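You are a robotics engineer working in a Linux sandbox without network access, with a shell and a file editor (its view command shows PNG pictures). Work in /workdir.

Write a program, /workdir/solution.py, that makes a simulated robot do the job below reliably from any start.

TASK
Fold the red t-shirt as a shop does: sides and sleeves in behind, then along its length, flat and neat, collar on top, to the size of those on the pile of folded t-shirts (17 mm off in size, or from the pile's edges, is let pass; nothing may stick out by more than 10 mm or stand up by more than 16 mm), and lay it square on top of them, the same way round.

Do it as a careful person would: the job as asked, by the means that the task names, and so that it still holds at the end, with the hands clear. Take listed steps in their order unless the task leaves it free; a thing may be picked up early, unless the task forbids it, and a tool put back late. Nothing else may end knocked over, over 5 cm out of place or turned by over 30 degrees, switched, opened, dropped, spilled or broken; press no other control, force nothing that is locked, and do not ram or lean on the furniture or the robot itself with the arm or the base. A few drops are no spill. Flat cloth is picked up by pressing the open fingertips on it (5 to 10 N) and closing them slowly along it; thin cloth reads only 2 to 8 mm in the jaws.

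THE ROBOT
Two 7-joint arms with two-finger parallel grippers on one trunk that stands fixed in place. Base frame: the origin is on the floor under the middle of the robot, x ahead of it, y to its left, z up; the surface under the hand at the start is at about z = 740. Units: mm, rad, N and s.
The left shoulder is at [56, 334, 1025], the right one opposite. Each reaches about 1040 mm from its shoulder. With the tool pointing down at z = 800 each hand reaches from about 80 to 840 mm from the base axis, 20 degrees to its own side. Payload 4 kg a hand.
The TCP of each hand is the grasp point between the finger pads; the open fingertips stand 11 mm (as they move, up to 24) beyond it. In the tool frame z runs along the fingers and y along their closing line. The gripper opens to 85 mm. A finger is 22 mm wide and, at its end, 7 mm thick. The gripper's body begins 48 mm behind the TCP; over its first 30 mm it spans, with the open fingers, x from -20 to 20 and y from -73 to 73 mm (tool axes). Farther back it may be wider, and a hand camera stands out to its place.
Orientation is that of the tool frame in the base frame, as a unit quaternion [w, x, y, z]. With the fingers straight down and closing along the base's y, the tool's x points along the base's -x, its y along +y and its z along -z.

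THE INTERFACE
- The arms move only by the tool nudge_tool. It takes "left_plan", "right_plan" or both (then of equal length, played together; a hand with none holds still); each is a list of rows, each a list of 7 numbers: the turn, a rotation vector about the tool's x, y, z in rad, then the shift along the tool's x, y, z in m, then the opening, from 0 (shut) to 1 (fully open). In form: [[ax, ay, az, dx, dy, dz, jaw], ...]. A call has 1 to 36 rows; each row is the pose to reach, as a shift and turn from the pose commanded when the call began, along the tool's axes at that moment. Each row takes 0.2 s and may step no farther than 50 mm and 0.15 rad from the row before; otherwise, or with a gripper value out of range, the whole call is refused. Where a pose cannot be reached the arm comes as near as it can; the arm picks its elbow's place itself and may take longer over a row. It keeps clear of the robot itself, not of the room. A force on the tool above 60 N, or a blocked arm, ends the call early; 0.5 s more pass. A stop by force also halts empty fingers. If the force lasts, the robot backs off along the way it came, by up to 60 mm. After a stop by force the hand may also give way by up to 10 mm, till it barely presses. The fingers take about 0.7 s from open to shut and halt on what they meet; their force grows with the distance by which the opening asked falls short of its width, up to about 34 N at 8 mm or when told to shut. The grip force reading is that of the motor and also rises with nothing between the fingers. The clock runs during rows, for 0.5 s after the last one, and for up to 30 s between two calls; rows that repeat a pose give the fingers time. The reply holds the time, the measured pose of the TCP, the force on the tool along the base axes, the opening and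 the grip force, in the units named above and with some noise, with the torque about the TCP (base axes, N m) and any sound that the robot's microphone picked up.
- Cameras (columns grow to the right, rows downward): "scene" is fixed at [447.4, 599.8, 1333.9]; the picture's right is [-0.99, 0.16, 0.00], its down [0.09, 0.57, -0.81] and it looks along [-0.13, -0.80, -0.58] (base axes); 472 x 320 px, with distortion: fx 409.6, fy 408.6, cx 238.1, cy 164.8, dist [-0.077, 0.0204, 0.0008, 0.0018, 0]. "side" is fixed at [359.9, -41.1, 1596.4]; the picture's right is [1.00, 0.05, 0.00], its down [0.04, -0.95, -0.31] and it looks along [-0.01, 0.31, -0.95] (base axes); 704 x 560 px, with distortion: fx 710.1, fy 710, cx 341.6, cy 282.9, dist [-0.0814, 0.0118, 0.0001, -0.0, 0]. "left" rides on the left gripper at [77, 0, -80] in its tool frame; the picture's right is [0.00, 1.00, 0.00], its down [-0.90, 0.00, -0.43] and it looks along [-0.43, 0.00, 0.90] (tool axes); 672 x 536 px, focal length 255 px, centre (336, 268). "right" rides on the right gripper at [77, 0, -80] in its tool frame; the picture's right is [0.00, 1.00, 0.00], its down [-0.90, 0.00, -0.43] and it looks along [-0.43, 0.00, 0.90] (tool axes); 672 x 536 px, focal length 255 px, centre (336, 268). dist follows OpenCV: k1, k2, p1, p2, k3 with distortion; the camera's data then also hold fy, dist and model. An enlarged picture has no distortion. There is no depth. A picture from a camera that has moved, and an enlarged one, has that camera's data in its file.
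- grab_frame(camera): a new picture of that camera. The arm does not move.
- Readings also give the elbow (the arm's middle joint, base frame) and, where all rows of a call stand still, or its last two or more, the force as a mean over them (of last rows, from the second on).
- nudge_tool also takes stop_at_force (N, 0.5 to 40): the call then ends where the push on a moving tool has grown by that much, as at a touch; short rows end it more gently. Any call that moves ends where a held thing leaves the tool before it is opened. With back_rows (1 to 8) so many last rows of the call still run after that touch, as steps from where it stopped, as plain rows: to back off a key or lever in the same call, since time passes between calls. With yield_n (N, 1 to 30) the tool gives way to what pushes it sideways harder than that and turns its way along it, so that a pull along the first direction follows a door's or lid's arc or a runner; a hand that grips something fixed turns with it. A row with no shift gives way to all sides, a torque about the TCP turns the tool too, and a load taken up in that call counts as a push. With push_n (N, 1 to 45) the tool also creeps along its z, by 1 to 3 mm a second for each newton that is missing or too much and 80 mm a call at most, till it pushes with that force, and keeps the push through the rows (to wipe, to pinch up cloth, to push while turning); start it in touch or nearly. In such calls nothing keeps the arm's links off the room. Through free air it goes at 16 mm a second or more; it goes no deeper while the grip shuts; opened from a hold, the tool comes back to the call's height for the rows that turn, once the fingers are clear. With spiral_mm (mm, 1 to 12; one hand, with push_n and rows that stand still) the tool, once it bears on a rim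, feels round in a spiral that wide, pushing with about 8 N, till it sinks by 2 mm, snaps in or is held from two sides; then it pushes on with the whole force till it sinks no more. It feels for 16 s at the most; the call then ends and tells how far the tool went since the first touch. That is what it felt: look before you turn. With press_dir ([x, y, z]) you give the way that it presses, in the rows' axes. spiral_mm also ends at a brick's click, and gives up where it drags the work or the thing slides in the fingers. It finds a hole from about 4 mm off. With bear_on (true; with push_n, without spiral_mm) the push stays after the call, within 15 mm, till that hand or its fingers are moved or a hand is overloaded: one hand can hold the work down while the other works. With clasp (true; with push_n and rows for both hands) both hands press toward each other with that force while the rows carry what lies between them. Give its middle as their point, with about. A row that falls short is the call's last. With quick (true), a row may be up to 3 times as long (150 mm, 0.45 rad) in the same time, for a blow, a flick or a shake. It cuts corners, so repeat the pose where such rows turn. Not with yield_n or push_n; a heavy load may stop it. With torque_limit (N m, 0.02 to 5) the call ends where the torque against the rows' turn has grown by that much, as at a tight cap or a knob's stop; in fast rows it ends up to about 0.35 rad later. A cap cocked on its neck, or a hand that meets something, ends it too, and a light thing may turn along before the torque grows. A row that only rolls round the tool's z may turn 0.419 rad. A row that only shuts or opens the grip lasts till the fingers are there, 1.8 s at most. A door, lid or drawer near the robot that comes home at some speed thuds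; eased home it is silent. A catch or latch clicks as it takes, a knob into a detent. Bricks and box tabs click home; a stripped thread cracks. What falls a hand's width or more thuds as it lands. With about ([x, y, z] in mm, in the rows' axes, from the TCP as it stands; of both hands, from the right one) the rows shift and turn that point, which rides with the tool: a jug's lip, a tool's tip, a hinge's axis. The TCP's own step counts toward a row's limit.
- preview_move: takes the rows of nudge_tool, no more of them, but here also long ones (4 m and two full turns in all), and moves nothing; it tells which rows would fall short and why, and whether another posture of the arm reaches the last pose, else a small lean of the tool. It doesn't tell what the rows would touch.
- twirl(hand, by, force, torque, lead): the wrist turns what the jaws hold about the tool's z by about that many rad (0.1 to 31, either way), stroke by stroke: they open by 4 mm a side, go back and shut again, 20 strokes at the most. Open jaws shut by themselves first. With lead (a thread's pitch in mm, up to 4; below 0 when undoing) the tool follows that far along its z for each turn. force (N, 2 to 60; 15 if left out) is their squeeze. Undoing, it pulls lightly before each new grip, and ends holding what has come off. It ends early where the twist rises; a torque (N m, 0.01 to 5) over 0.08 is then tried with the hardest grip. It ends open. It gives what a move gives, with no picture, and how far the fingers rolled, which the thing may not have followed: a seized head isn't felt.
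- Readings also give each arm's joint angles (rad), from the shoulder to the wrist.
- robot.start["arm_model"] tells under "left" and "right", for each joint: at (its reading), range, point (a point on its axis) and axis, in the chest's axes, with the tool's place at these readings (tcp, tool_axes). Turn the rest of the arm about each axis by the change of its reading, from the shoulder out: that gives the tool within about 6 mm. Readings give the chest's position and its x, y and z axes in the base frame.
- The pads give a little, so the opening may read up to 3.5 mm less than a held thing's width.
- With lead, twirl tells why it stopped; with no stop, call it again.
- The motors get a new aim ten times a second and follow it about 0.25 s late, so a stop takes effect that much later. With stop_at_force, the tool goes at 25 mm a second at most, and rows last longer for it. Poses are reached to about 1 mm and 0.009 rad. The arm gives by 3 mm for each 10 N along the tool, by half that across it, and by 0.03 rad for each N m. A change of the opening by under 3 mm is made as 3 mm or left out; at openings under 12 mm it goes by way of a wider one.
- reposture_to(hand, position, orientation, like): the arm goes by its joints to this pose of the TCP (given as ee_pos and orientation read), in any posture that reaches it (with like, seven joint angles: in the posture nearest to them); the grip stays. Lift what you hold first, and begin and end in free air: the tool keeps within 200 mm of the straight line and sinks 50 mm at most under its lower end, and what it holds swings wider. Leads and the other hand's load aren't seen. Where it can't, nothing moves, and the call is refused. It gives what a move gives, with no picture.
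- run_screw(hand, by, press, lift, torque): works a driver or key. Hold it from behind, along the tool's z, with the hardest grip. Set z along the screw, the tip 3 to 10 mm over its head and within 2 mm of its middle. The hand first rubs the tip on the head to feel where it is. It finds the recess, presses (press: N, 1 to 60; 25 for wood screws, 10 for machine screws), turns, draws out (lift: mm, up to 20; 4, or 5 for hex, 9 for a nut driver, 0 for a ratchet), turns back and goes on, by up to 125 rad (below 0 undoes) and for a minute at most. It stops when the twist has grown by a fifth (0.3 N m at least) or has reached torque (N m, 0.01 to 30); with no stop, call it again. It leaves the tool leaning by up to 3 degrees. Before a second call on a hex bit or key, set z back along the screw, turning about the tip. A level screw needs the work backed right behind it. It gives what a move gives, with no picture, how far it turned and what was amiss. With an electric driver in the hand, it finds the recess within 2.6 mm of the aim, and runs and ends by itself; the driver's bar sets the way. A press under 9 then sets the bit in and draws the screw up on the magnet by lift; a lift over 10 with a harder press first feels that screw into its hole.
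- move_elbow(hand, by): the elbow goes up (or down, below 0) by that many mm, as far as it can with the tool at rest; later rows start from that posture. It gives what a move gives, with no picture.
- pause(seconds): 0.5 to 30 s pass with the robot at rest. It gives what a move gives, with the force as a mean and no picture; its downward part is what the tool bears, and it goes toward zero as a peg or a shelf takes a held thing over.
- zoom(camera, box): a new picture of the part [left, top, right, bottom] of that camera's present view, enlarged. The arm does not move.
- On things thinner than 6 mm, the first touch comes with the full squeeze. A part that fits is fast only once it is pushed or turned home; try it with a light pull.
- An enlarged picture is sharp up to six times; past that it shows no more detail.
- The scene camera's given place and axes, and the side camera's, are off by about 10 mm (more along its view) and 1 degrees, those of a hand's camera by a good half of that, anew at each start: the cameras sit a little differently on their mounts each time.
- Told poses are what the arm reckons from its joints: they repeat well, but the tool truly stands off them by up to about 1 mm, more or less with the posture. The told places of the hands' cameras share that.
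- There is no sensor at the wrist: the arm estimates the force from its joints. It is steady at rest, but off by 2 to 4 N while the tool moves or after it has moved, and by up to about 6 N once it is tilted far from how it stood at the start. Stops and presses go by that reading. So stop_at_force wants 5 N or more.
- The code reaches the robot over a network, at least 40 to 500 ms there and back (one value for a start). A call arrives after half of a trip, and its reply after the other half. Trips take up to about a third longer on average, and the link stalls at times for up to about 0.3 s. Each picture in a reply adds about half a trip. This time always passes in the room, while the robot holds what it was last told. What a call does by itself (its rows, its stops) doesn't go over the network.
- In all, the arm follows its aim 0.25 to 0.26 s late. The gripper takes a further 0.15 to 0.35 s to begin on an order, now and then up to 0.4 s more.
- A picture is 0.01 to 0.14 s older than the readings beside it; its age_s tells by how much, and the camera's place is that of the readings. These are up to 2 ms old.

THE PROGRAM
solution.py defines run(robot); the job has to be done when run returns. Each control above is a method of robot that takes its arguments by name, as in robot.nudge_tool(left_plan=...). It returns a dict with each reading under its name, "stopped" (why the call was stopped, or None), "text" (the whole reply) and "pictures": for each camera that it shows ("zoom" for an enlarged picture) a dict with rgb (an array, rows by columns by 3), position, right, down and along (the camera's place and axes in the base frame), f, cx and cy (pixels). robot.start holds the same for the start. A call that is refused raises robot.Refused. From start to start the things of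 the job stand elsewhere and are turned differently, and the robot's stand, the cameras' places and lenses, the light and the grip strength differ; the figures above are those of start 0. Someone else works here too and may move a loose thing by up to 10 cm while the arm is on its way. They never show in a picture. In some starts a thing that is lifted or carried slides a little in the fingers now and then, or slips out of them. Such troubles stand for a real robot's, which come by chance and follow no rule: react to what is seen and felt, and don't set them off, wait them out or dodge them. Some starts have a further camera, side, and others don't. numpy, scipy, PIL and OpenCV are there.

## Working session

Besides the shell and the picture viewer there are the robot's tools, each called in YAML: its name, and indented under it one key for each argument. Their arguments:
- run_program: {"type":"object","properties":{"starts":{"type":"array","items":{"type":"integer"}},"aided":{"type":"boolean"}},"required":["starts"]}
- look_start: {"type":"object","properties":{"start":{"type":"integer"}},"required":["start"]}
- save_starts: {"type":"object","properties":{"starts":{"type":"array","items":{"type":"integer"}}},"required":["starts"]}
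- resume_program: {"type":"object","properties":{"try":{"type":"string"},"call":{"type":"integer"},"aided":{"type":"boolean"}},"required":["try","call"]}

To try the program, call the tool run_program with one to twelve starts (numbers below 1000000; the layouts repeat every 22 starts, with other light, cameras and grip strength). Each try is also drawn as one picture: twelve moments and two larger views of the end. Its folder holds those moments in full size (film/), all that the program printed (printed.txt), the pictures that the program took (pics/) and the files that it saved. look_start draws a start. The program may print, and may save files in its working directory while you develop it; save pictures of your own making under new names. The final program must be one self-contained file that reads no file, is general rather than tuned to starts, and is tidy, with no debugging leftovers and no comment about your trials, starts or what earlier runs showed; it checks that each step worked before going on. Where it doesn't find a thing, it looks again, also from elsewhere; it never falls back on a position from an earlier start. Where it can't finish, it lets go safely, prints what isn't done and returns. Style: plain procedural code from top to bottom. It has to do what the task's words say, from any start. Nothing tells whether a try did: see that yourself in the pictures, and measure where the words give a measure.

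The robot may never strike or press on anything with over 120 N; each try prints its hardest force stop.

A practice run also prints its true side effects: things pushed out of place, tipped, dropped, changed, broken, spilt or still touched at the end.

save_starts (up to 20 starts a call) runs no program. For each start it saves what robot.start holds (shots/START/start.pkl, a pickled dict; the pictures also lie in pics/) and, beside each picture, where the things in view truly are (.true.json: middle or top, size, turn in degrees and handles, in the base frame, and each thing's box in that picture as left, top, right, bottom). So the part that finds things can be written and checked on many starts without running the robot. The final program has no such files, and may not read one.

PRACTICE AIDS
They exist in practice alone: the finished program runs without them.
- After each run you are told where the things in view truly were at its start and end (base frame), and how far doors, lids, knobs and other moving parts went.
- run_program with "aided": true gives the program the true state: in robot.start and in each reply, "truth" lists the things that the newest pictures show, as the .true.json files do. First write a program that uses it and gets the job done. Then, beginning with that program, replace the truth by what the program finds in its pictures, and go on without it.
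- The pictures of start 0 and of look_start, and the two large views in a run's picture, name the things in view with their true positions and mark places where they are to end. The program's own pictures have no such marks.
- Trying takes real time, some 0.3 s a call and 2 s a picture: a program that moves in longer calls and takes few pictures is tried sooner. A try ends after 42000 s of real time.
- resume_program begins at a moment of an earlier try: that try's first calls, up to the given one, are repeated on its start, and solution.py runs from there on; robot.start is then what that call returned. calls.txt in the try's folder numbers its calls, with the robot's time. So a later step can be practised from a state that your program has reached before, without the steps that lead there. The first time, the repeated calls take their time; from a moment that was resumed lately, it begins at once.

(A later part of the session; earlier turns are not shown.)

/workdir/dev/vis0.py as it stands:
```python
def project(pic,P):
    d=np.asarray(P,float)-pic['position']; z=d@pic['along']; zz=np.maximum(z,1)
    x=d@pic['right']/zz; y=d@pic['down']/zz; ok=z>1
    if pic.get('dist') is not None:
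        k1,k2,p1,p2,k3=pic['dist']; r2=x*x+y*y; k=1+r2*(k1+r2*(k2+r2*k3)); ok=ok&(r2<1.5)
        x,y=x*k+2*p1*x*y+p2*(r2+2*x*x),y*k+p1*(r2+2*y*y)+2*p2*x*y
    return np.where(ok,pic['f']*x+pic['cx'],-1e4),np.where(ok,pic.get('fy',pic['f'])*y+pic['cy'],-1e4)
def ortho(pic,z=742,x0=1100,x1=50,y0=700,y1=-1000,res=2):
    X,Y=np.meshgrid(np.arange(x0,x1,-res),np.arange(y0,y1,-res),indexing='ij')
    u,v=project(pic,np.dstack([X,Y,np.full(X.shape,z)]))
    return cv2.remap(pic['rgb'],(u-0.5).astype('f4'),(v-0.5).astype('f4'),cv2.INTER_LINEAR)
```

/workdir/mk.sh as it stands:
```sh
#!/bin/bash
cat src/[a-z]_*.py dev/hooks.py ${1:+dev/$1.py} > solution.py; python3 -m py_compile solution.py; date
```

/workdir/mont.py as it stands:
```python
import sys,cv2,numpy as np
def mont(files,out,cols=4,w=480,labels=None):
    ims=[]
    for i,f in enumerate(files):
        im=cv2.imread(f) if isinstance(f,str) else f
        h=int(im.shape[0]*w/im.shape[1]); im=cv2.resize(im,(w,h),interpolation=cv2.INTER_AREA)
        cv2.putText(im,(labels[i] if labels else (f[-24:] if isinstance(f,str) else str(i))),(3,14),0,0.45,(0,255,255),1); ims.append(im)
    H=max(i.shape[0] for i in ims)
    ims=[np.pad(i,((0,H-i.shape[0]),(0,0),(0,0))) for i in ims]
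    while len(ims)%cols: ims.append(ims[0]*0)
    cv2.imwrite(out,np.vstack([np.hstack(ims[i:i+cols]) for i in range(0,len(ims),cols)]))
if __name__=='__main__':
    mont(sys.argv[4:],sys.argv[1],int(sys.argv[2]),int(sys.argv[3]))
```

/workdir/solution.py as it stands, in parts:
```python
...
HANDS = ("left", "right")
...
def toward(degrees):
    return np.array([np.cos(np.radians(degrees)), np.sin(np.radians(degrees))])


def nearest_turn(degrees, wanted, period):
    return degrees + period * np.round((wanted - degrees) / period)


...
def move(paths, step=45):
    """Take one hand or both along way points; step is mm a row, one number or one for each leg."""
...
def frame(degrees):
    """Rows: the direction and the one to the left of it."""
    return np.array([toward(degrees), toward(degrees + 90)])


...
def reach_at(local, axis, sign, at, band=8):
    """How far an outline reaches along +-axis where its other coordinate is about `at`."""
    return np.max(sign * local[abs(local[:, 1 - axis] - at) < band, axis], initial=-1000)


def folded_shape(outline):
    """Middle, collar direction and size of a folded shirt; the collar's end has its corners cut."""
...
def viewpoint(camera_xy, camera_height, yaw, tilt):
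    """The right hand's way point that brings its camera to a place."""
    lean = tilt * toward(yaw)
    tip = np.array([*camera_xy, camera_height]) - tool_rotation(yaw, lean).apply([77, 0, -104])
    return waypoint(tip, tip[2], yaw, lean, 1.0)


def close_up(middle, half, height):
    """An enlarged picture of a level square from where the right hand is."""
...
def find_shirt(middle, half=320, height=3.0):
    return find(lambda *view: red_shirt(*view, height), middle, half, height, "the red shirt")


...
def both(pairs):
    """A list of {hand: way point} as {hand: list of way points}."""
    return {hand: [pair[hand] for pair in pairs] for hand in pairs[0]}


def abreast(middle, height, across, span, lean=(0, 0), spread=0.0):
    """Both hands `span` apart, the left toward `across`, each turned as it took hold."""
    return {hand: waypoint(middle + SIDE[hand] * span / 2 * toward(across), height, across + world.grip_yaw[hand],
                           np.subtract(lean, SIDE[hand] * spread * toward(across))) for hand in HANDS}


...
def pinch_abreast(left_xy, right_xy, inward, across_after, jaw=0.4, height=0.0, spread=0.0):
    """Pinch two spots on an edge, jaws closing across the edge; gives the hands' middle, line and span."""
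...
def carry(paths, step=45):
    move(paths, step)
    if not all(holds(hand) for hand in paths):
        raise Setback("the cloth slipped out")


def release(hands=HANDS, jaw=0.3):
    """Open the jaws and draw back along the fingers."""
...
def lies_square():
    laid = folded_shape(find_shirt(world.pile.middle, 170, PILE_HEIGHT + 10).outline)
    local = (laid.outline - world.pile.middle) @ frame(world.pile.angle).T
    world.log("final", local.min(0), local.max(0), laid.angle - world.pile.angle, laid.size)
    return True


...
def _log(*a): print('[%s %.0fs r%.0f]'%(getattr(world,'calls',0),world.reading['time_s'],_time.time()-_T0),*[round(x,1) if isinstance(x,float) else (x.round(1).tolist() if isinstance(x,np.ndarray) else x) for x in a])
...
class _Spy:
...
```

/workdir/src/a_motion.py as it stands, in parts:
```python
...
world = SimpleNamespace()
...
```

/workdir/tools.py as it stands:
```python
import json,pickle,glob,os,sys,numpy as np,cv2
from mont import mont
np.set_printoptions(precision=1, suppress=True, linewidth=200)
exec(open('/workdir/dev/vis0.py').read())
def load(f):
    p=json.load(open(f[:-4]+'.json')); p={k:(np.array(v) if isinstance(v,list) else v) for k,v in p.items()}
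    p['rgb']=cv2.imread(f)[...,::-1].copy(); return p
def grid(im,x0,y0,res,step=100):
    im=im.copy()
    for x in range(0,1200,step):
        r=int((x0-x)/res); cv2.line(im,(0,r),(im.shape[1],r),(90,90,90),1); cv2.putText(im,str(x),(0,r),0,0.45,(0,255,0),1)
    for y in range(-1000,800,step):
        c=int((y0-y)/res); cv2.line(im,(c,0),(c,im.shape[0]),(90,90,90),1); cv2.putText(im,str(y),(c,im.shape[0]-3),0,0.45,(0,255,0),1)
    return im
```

View /workdir/tmp/m.jpg

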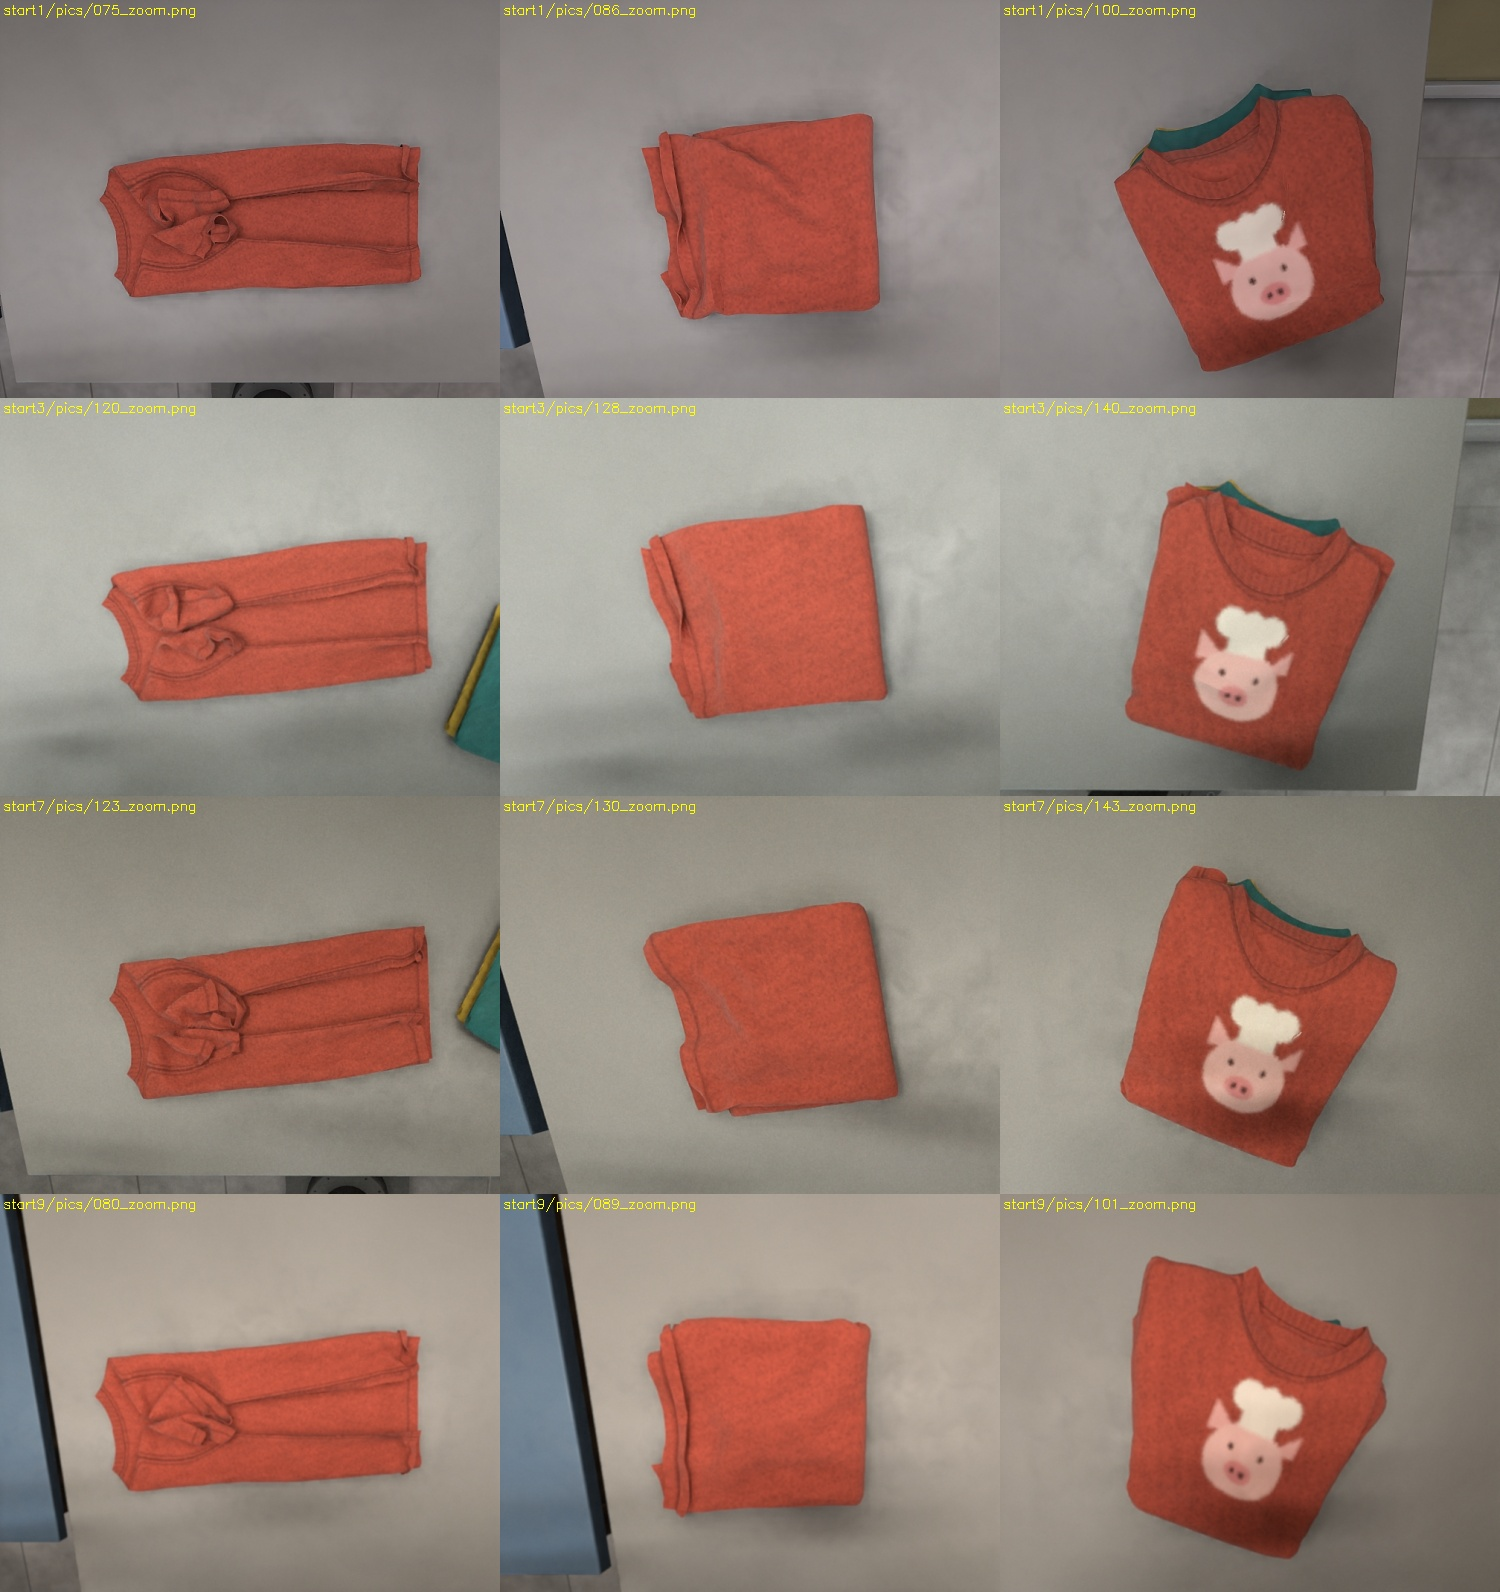

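```bash
cd /workdir && cat > sq.py <<'E'
from tools import *
import re
# sq.py RUNGLOB width cols first last : ortho montage of the shirt pictures
run=sys.argv[1]; w,cols,a,b=map(int,sys.argv[2:6])
ims=[];lab=[]
for d in sorted(sum((glob.glob(f'runs/{r}') for r in run.split(',')),[]),key=lambda s:int(re.findall(r'\d+',s)[-1])):
    W=pickle.load(open(d+'/world.pkl','rb')); fs=sorted(glob.glob(d+'/pics/*zoom.png'),key=lambda s:int(re.findall(r'\d+',s)[-1]))
    ks=[(k,f) for k,f in zip(sorted(W),fs) if 'place' in W[k]]
    for k,f in ks[a:b]:
        x,y=W[k]['place'].astype(int)
        ims.append(ortho(load(f),743,x+340,x-300,y+340,y-300,1.5)[...,::-1].copy()); lab.append(d.split('start')[-1]+' c%d'%k)
mont(ims,'tmp/m.jpg',cols,w,lab)
E
ls runs/022_start0; python3 sq.py '022_start0,022_start11' 250 7 0 99
```

```text
calls.txt
film
film.png
pics
printed.txt
solution.py
world.pkl
```

View /workdir/tmp/m.jpg

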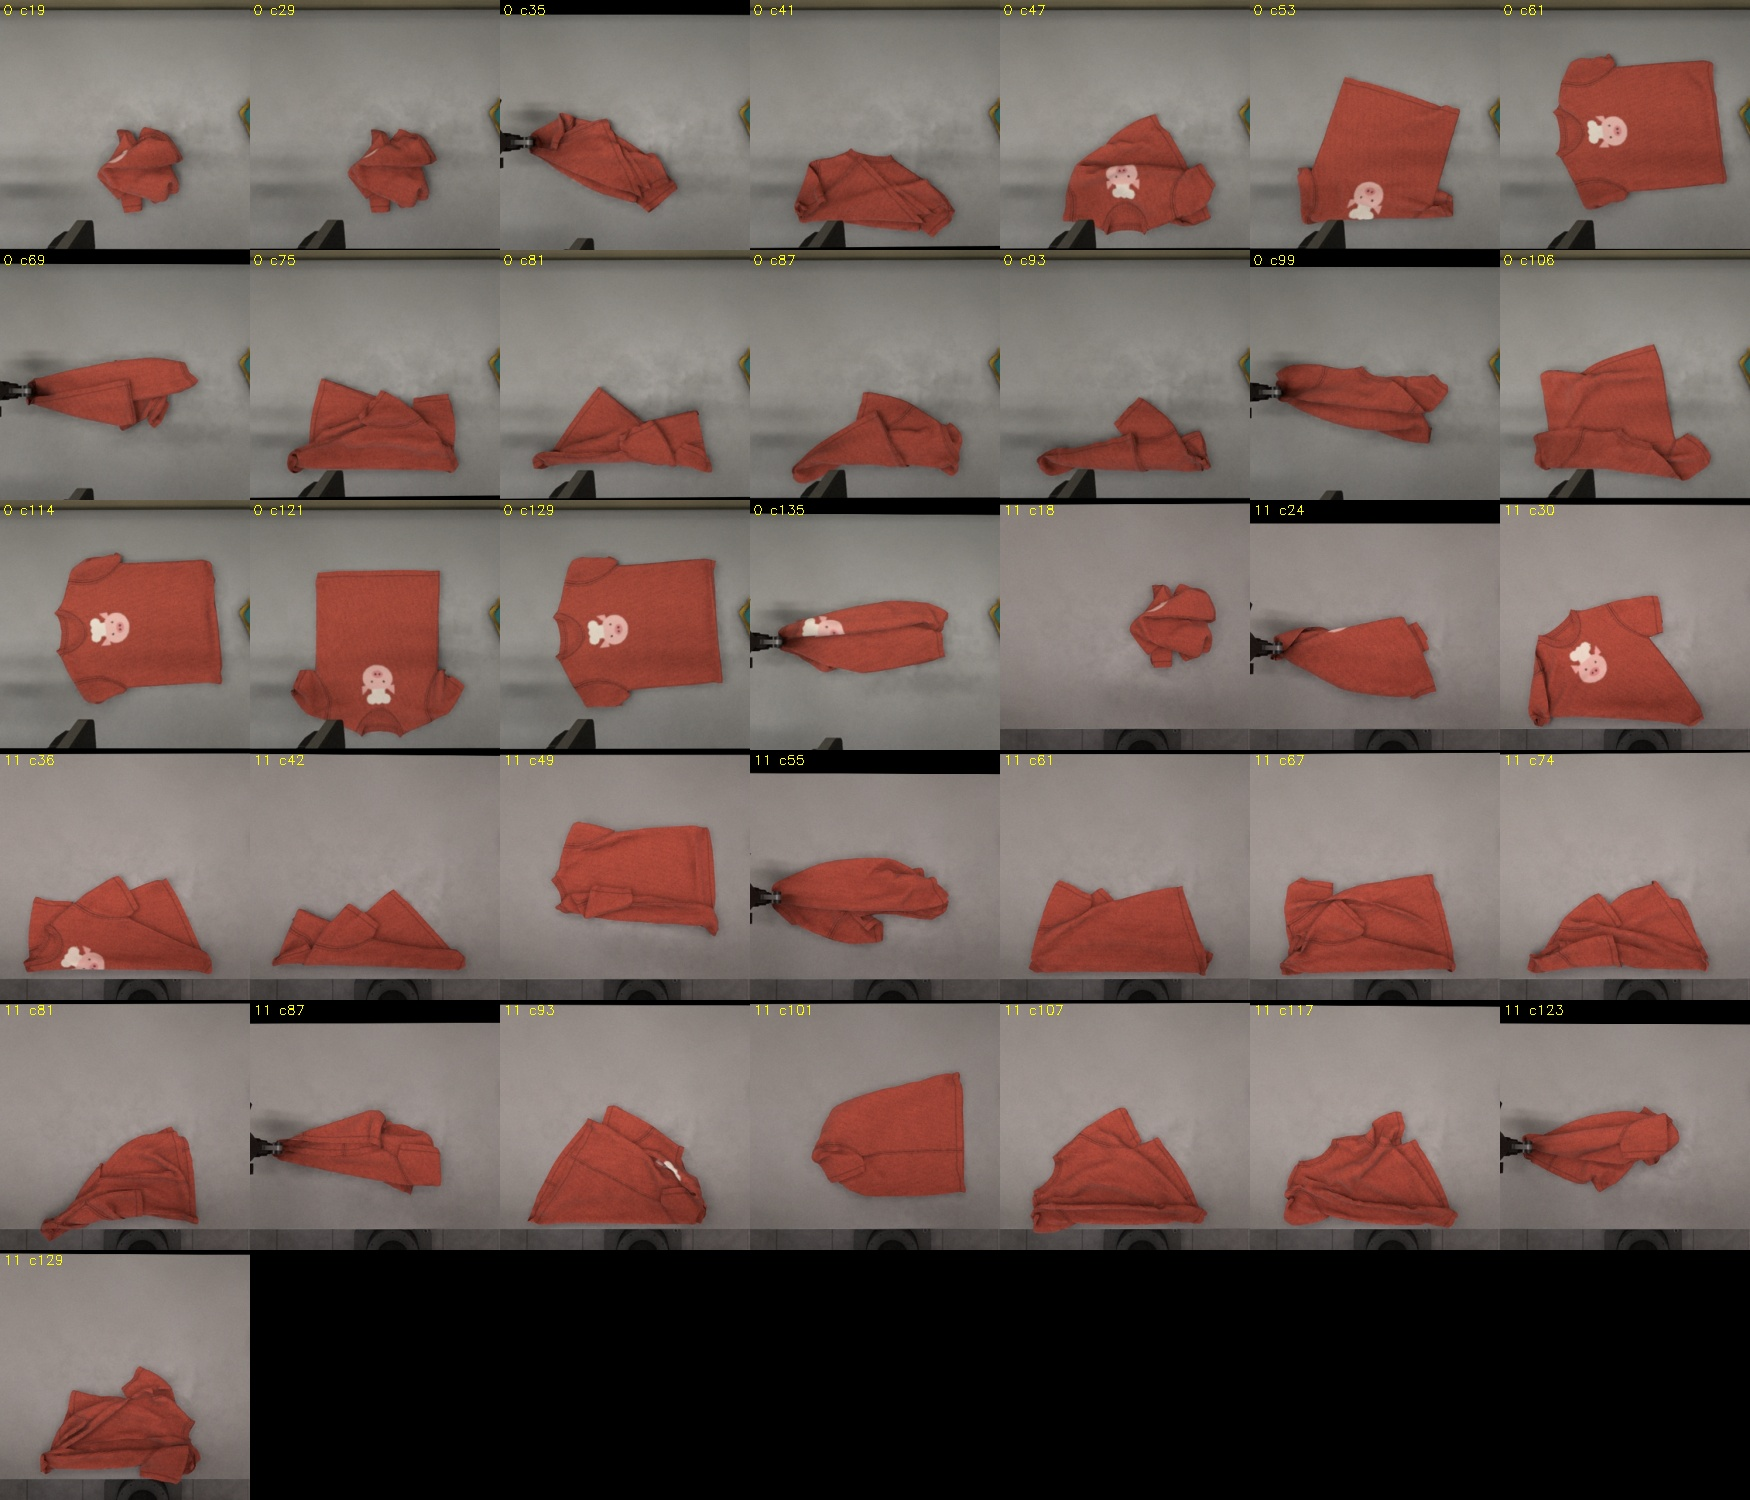

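```bash
cd /workdir && python3 sq.py '022_start[123456789],022_start10' 215 8 1 9
```

```text
(no output)
```

View /workdir/tmp/m.jpg

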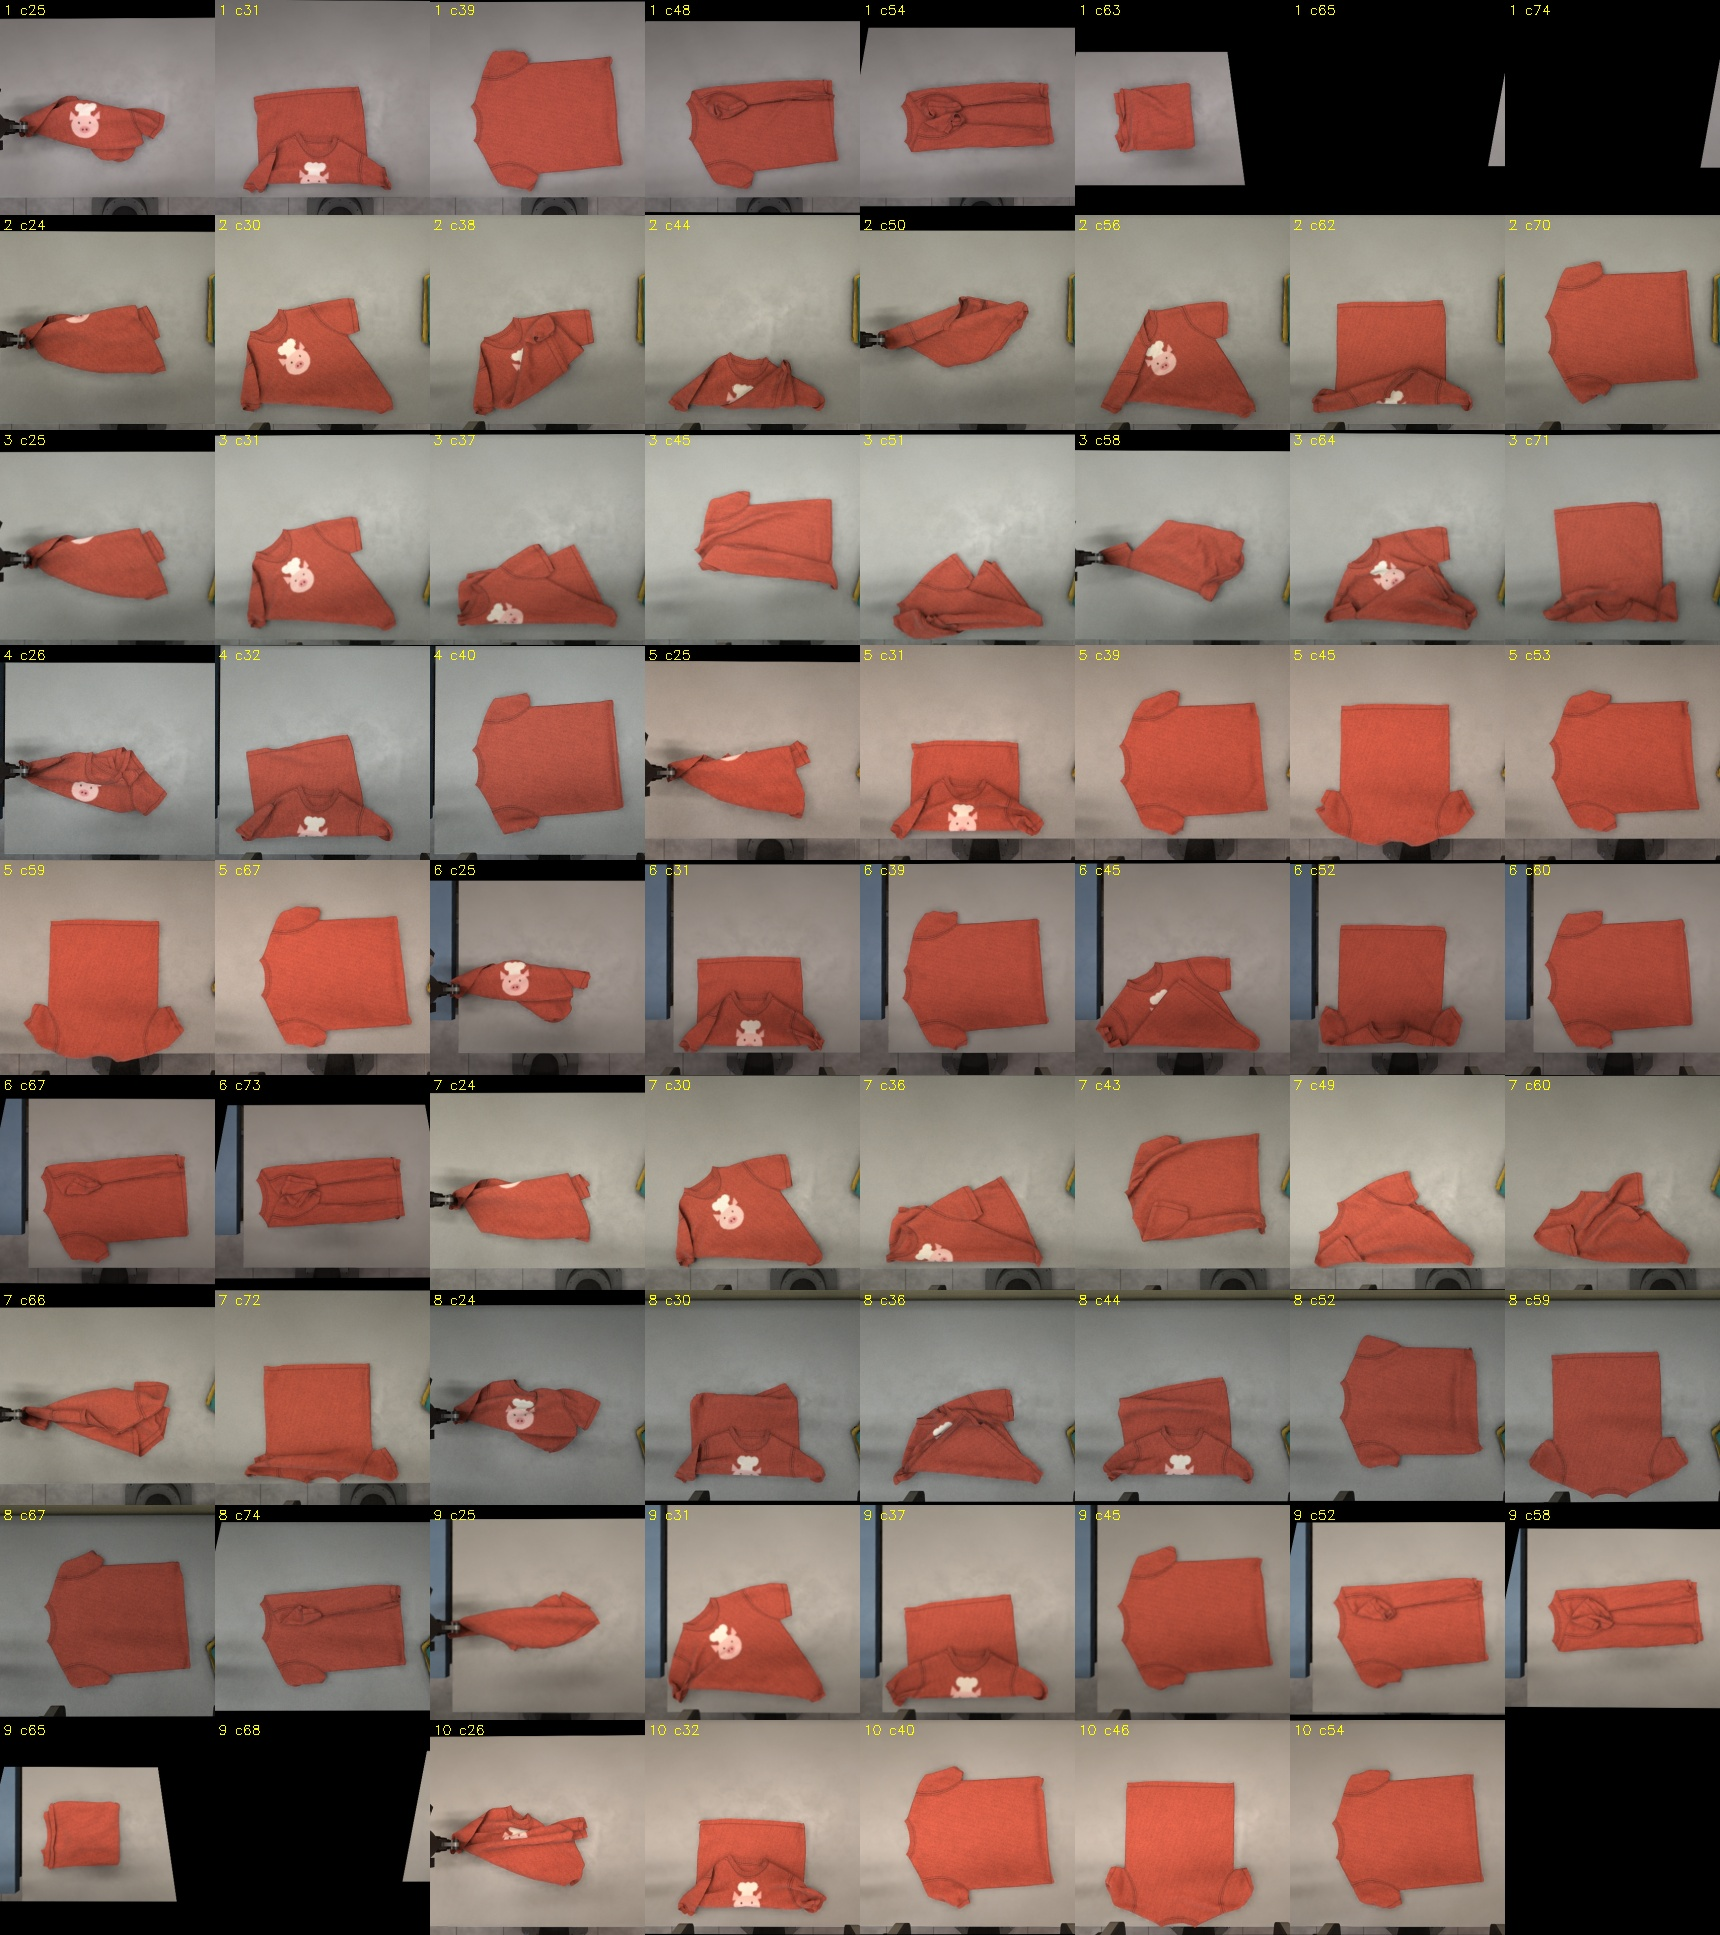

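```bash
cd /workdir && for s in 1 2 3 6 7 8 9; do echo -n "$s: "; grep truth runs/022_start$s/printed.txt | tail -6 | sed -e 's/^\[\([0-9]*\) .*top \([0-9]*\).*/c\1:\2/' | tr '\n' ' '; echo; done; grep truth runs/022_start5/printed.txt | cut -c1-130| tail -5
cat > pk.py <<'E'
from tools import *
import re
def pic(run,call):
    d='runs/'+run; W=pickle.load(open(d+'/world.pkl','rb')); fs=sorted(glob.glob(d+'/pics/*zoom.png'),key=lambda s:int(re.findall(r'\d+',s)[-1]))
    fs=fs[-len(W):]
    return dict(zip(sorted(W),fs))[call],W[call]
if __name__=='__main__':
    mont([pic(a.split(':')[0],int(a.split(':')[1]))[0] for a in sys.argv[3:]],'tmp/m.jpg',int(sys.argv[1]),int(sys.argv[2]),sys.argv[3:])
E
python3 pk.py 2 800 022_start5:45 022_start5:39 022_start8:59 022_start10:46
```

```text
1: c39:768 c48:777 c54:781 c63:780 c65:780 c74:816 
2: c56:767 c62:776 c70:776 c77:782 c83:775 c90:774 
3: c79:768 c86:771 c92:783 c99:779 c101:779 c109:814 
6: c45:770 c52:780 c60:761 c67:780 c73:772 c80:777 
7: c80:774 c87:773 c93:778 c99:775 c101:775 c110:815 
8: c59:759 c67:766 c74:776 c80:776 c87:780 c90:780 
9: c45:772 c52:776 c58:775 c65:783 c68:783 c75:819 
[39 125s r783]   truth [[704, -171, 742], [387, -206, 745], [353, 98, 741], [682, 108, 741]] [523.0, 215.0, 742.0] open 0.9 top 76
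[45 148s r1018]   truth [[697, 211, 742], [696, -110, 750], [370, -171, 741], [382, 269, 741]] [285.0, 52.0, 723.0] open 1.0 top 7
[53 182s r1327]   truth [[706, -183, 749], [391, -210, 746], [362, 105, 741], [697, 110, 741]] [534.0, 215.0, 742.0] open 0.9 top 
[59 205s r1503]   truth [[695, 213, 742], [692, -110, 748], [363, -173, 741], [390, 258, 741]] [284.0, 61.0, 719.0] open 1.0 top 7
[67 240s r1748]   truth [[707, -165, 742], [392, -218, 747], [362, 104, 741], [704, 111, 741]] [527.0, 215.0, 742.0] open 0.9 top 
```

View /workdir/tmp/m.jpg

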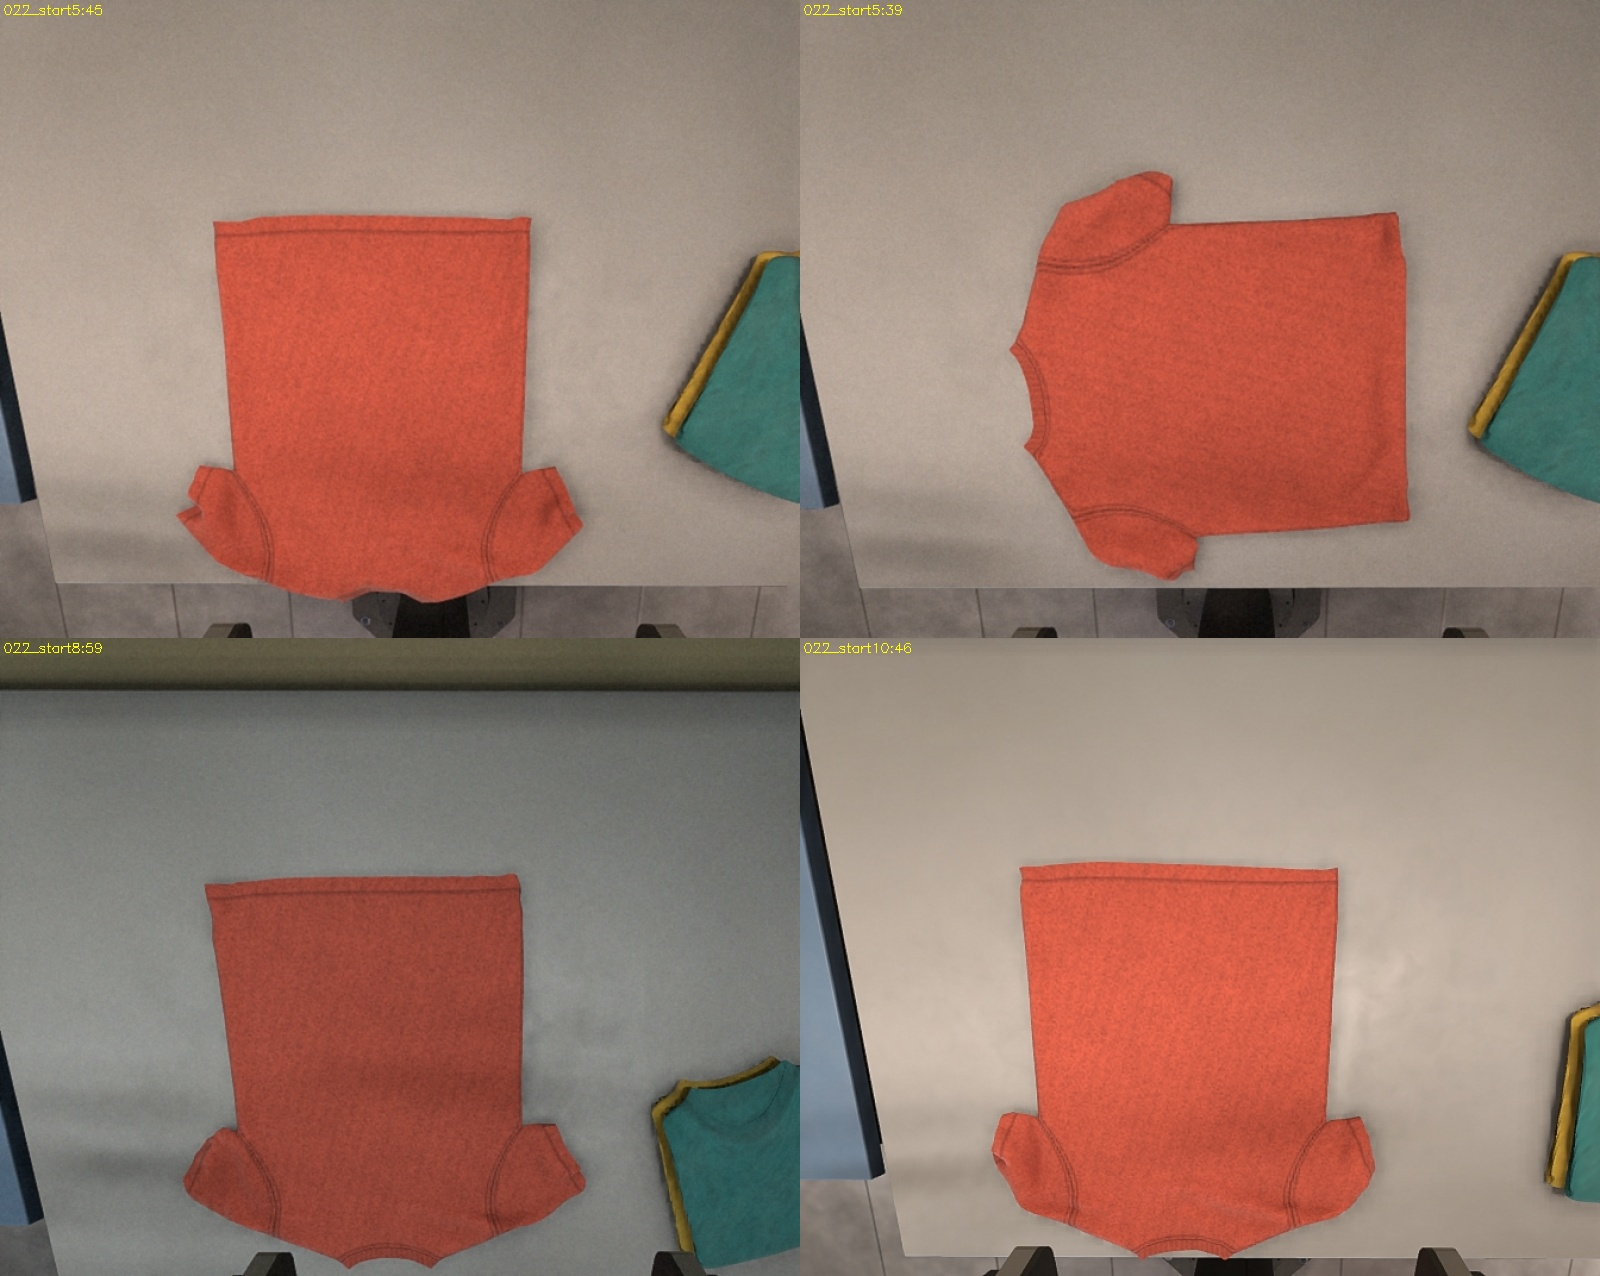

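```bash
cd /workdir && cat > rs.py <<'E'
# rs.py RUN CALL DEVFILE [statecall]: build solution.py that resumes with the saved world and runs dev/DEVFILE.py's exp()
import sys,pickle,base64,os
run,call,dev=sys.argv[1],int(sys.argv[2]),sys.argv[3]
W=pickle.load(open(f'runs/{run}/world.pkl','rb'))[call]
src=open('dev/resume_t.py').read().replace('@STATE@',base64.b64encode(pickle.dumps(W)).decode()).replace('@CALL@',str(call))+'\n'+open(f'dev/{dev}.py').read()
open('dev/_r.py','w').write(src); os.system('./mk.sh _r')
E
cat > dev/resume_t.py <<'E'

import base64 as _b64
def stereo(middle,h):
    for off in ((-40,70),(-40,-70)):
        move({"right": viewpoint(np.add(middle,off), 330, 0, 15)}, 120); close_up(middle,160,h)
def run(robot):
    try:
        world.robot=_Spy(robot); world.reading=robot.start
        vars(world).update(_pk.loads(_b64.b64decode('@STATE@'))); world.calls=@CALL@
        world.robot.start=dict(robot.start,pictures={'right':dict(f=255.,cx=336.,cy=268.,rgb=np.zeros((536,672,3),np.uint8))})
        if 'left_ee_pos' not in robot.start: world.reading=world.robot.pause(seconds=0.5)
        exp()
    except Exception: _tb.print_exc(file=_sys.stdout)
    print("\n"*3000)
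E
cat > dev/f1.py <<'E'
def exp():
    pile=world.pile
    packet=folded_shape(find_shirt(world.place+(0,110),190,14).outline)
    axes=frame(nearest_turn(packet.angle,-85,90))
    local=(packet.outline-packet.middle)@axes.T
    edges=[sign*(reach_at(local,1,sign,local[:,0].min()+50)-20) for sign in (1,-1)]
    top=local[:,0].min()
    spots=[packet.middle+np.array([top+27,edge])@axes for edge in edges]
    _log(top,edges,[reach_at(local,0,-1,e) for e in edges])
    way,final=toward(pile.angle),pile.angle+90
    middle,across,span=pinch_abreast(*spots,axes[0],final,jaw=0.62,height=1,spread=5)
    end=pile.middle+(pile.size[0]/2-27)*way
    path=[abreast(middle+ahead*axes[0],height,across,span,spread=5) for ahead,height in ((30,100),(80,200),(90,280))]
    path+=[abreast((middle+90*axes[0])*(1-share)+(end-190*way)*share,280,across+(final-across)*share,span,spread=5) for share in np.linspace(0,1,9)[1:]]
    path+=[abreast(end-back*way,height,final,span,-lean*way,5) for back,height,lean in ((215,275,0),(215,270,0),(212,235,0),(185,200,0),(90,130,5),(20,72,15),(0,52,20))]
    carry(both(path),35)
    _log([world.reading[h+'_gripper_width'] for h in HANDS])
    release(jaw=0.5)
    lies_square()
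    stereo(pile.middle,60)
E
python3 rs.py 022_start3 99 f1; sed -n '97,101p' runs/022_start3/calls.txt | cut -c1-150
```

```text
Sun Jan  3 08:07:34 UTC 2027
97 294.5 s nudge_tool
98 297.7 s reposture_to
99 297.8 s zoom
100 300.4 s nudge_tool
101 300.4 s zoom
```

resume_program:
  try: "022_start3"
  call: 99
  aided: true

```text
start 3: the program ran to its end; ended at 338 s after 16 calls; force stops 0; side effects: none; picture: runs/023_start3/film.png
truly, at the start (base frame, mm): red t-shirt middle [553.0, 156.0, 762.0], its own corners (two of the hem, then the upper outer ends) [[501.0, 147.0, 745.0], [520.0, 157.0, 742.0], [593.0, 101.0, 741.0], [464.0, 231.0, 741.0]], the middle of its top edge [599.0, 203.0, 742.0], 23% lying open; folded teal t-shirt middle [441.0, -292.0, 771.0], turned -108.0 degrees; folded yellow t-shirt middle [451.0, -291.0, 750.0], turned -110.0 degrees
truly, at the end (base frame, mm): red t-shirt middle [399.0, -242.0, 781.0], its own corners (two of the hem, then the upper outer ends) [[515.0, -264.0, 797.0], [491.0, -337.0, 800.0], [315.0, -213.0, 754.0], [389.0, -144.0, 754.0]], the middle of its top edge [317.0, -115.0, 742.0], 41% lying open; folded teal t-shirt middle [441.0, -292.0, 771.0], turned -107.0 degrees; folded yellow t-shirt middle [451.0, -291.0, 750.0], turned -110.0 degrees
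```

```bash
cd /workdir && cat > l3.sh <<'E'
#!/bin/bash
# newest run: text + montage of zooms (and film frames given by numbers)
d=$(ls -d runs/* | sort -V | tail -1); echo $d; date; grep -v '^$' $d/printed.txt | sed -e 's/\.0\b//g' -e 's/, /,/g' | cut -c1-260
c=$1; w=$2; shift; shift; fs=""; for n in "$@"; do fs="$fs $(ls $d/film/* | sed -n ${n}p)"; done
python3 mont.py tmp/m.jpg ${c:-3} ${w:-500} $(ls $d/pics/*.png | grep -v /000_) $fs
E
chmod +x l3.sh; ./l3.sh 4 420 4 5 6 7; ls runs/023_start3/film
```

```text
runs/023_start3
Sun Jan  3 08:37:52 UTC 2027
[101 299s r1539]   truth [[551,312,742],[473,306,743],[495,166,755],[572,211,757]] [513,274,742] open 0.3 top 779 corners [[412,286],[436,83],[618,100],[584,313]]
[101 299s r1539] -110.1 [np.float64(70.92828303714579),np.float64(-71.7387038409607)] [np.float64(108.30772172055131),np.float64(105.3838360091662)]
[103 308s r1607]   pinch ('l',[580,287],6.8,7.1) ('r',[438,271],6.4,5.6)
[105 319s r1725] [6.8,5.2]
[109 333s r1751]   truth [[515,-264,797],[491,-337,800],[315,-213,754],[389,-144,754]] [317,-115,742] open 0.4 top 827 corners [[242,-163],[502,-408],[571,-258],[360,-78]]
[111 334s r1752]   truth [[515,-264,797],[491,-337,800],[315,-213,754],[389,-144,754]] [317,-115,742] open 0.4 top 827 corners [[242,-163],[502,-408],[571,-258],[360,-78]]
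[111 334s r1752] final [-207.3,-93.6] [120.6,167.3] 161.2 [343.1,212.7]
[113 336s r1754]   truth [[515,-264,797],[491,-337,800],[315,-213,754],[389,-144,754]] [317,-115,742] open 0.4 top 827 corners [[242,-163],[502,-408],[571,-258],[360,-78]]
[115 338s r1756]   truth [[515,-264,797],[491,-337,800],[315,-213,754],[389,-144,754]] [317,-115,742] open 0.4 top 827 corners [[242,-163],[502,-408],[571,-258],[360,-78]]
00_0s.png
01_22s.png
02_41s.png
03_63s.png
04_85s.png
05_112s.png
06_134s.png
07_165s.png
08_200s.png
09_251s.png
10_299s.png
11_338s.png
```

View /workdir/tmp/m.jpg

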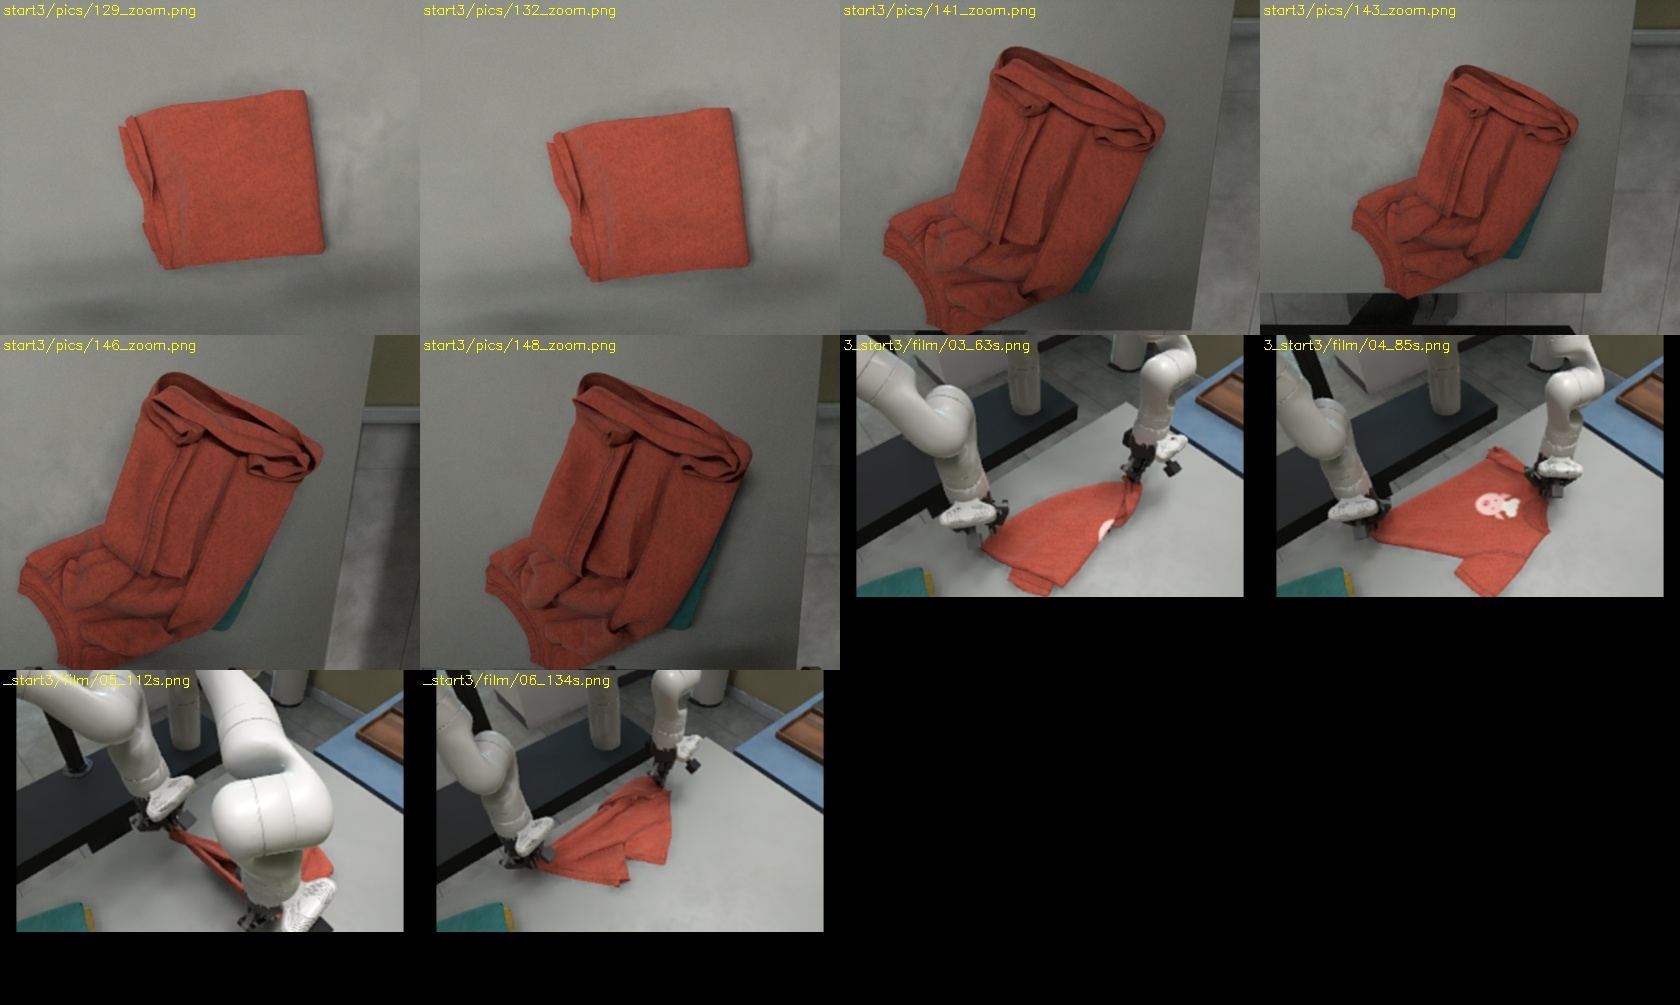

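```bash
cd /workdir && cat >> dev/resume_t.py <<'E'
def peek(half=170,drop=90):
    if not hasattr(world,'_scene'): world._scene={k:v for k,v in world.robot.grab_frame(camera='scene')['pictures']['scene'].items() if k!='rgb'}
    c=world._scene; p=(np.array(world.reading['left_ee_pos'])+world.reading['right_ee_pos'])/2-[0,0,drop]-c['position']
    d=p@c['along']; u=np.array([p@c['right'],p@c['down']])*c['f']/d+[c['cx'],c['cy']]; r=half*c['f']/d
    try: world.robot.zoom(camera='scene',box=np.clip(np.r_[u-r,u+r],0,[472,320,472,320]).astype(int).tolist())
    except Exception as e: print('peek',e)
E
sed -i -e 's/top+27/top+48/' -e 's/jaw=0.62,height=1/jaw=1.0,height=0/' -e 's#/2-27#/2-40#' dev/f1.py
python3 - <<'E'
s=open('dev/f1.py').read()
s=s.replace("    carry(both(path),35)\n","    peek(130,0); carry(both(path[:2]),35); peek(); carry(both(path[2:3]),35); peek(); carry(both(path[3:]),35)\n")
open('dev/f1.py','w').write(s)
E
python3 rs.py 022_start3 99 f1
```

```text
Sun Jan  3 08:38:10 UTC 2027
```

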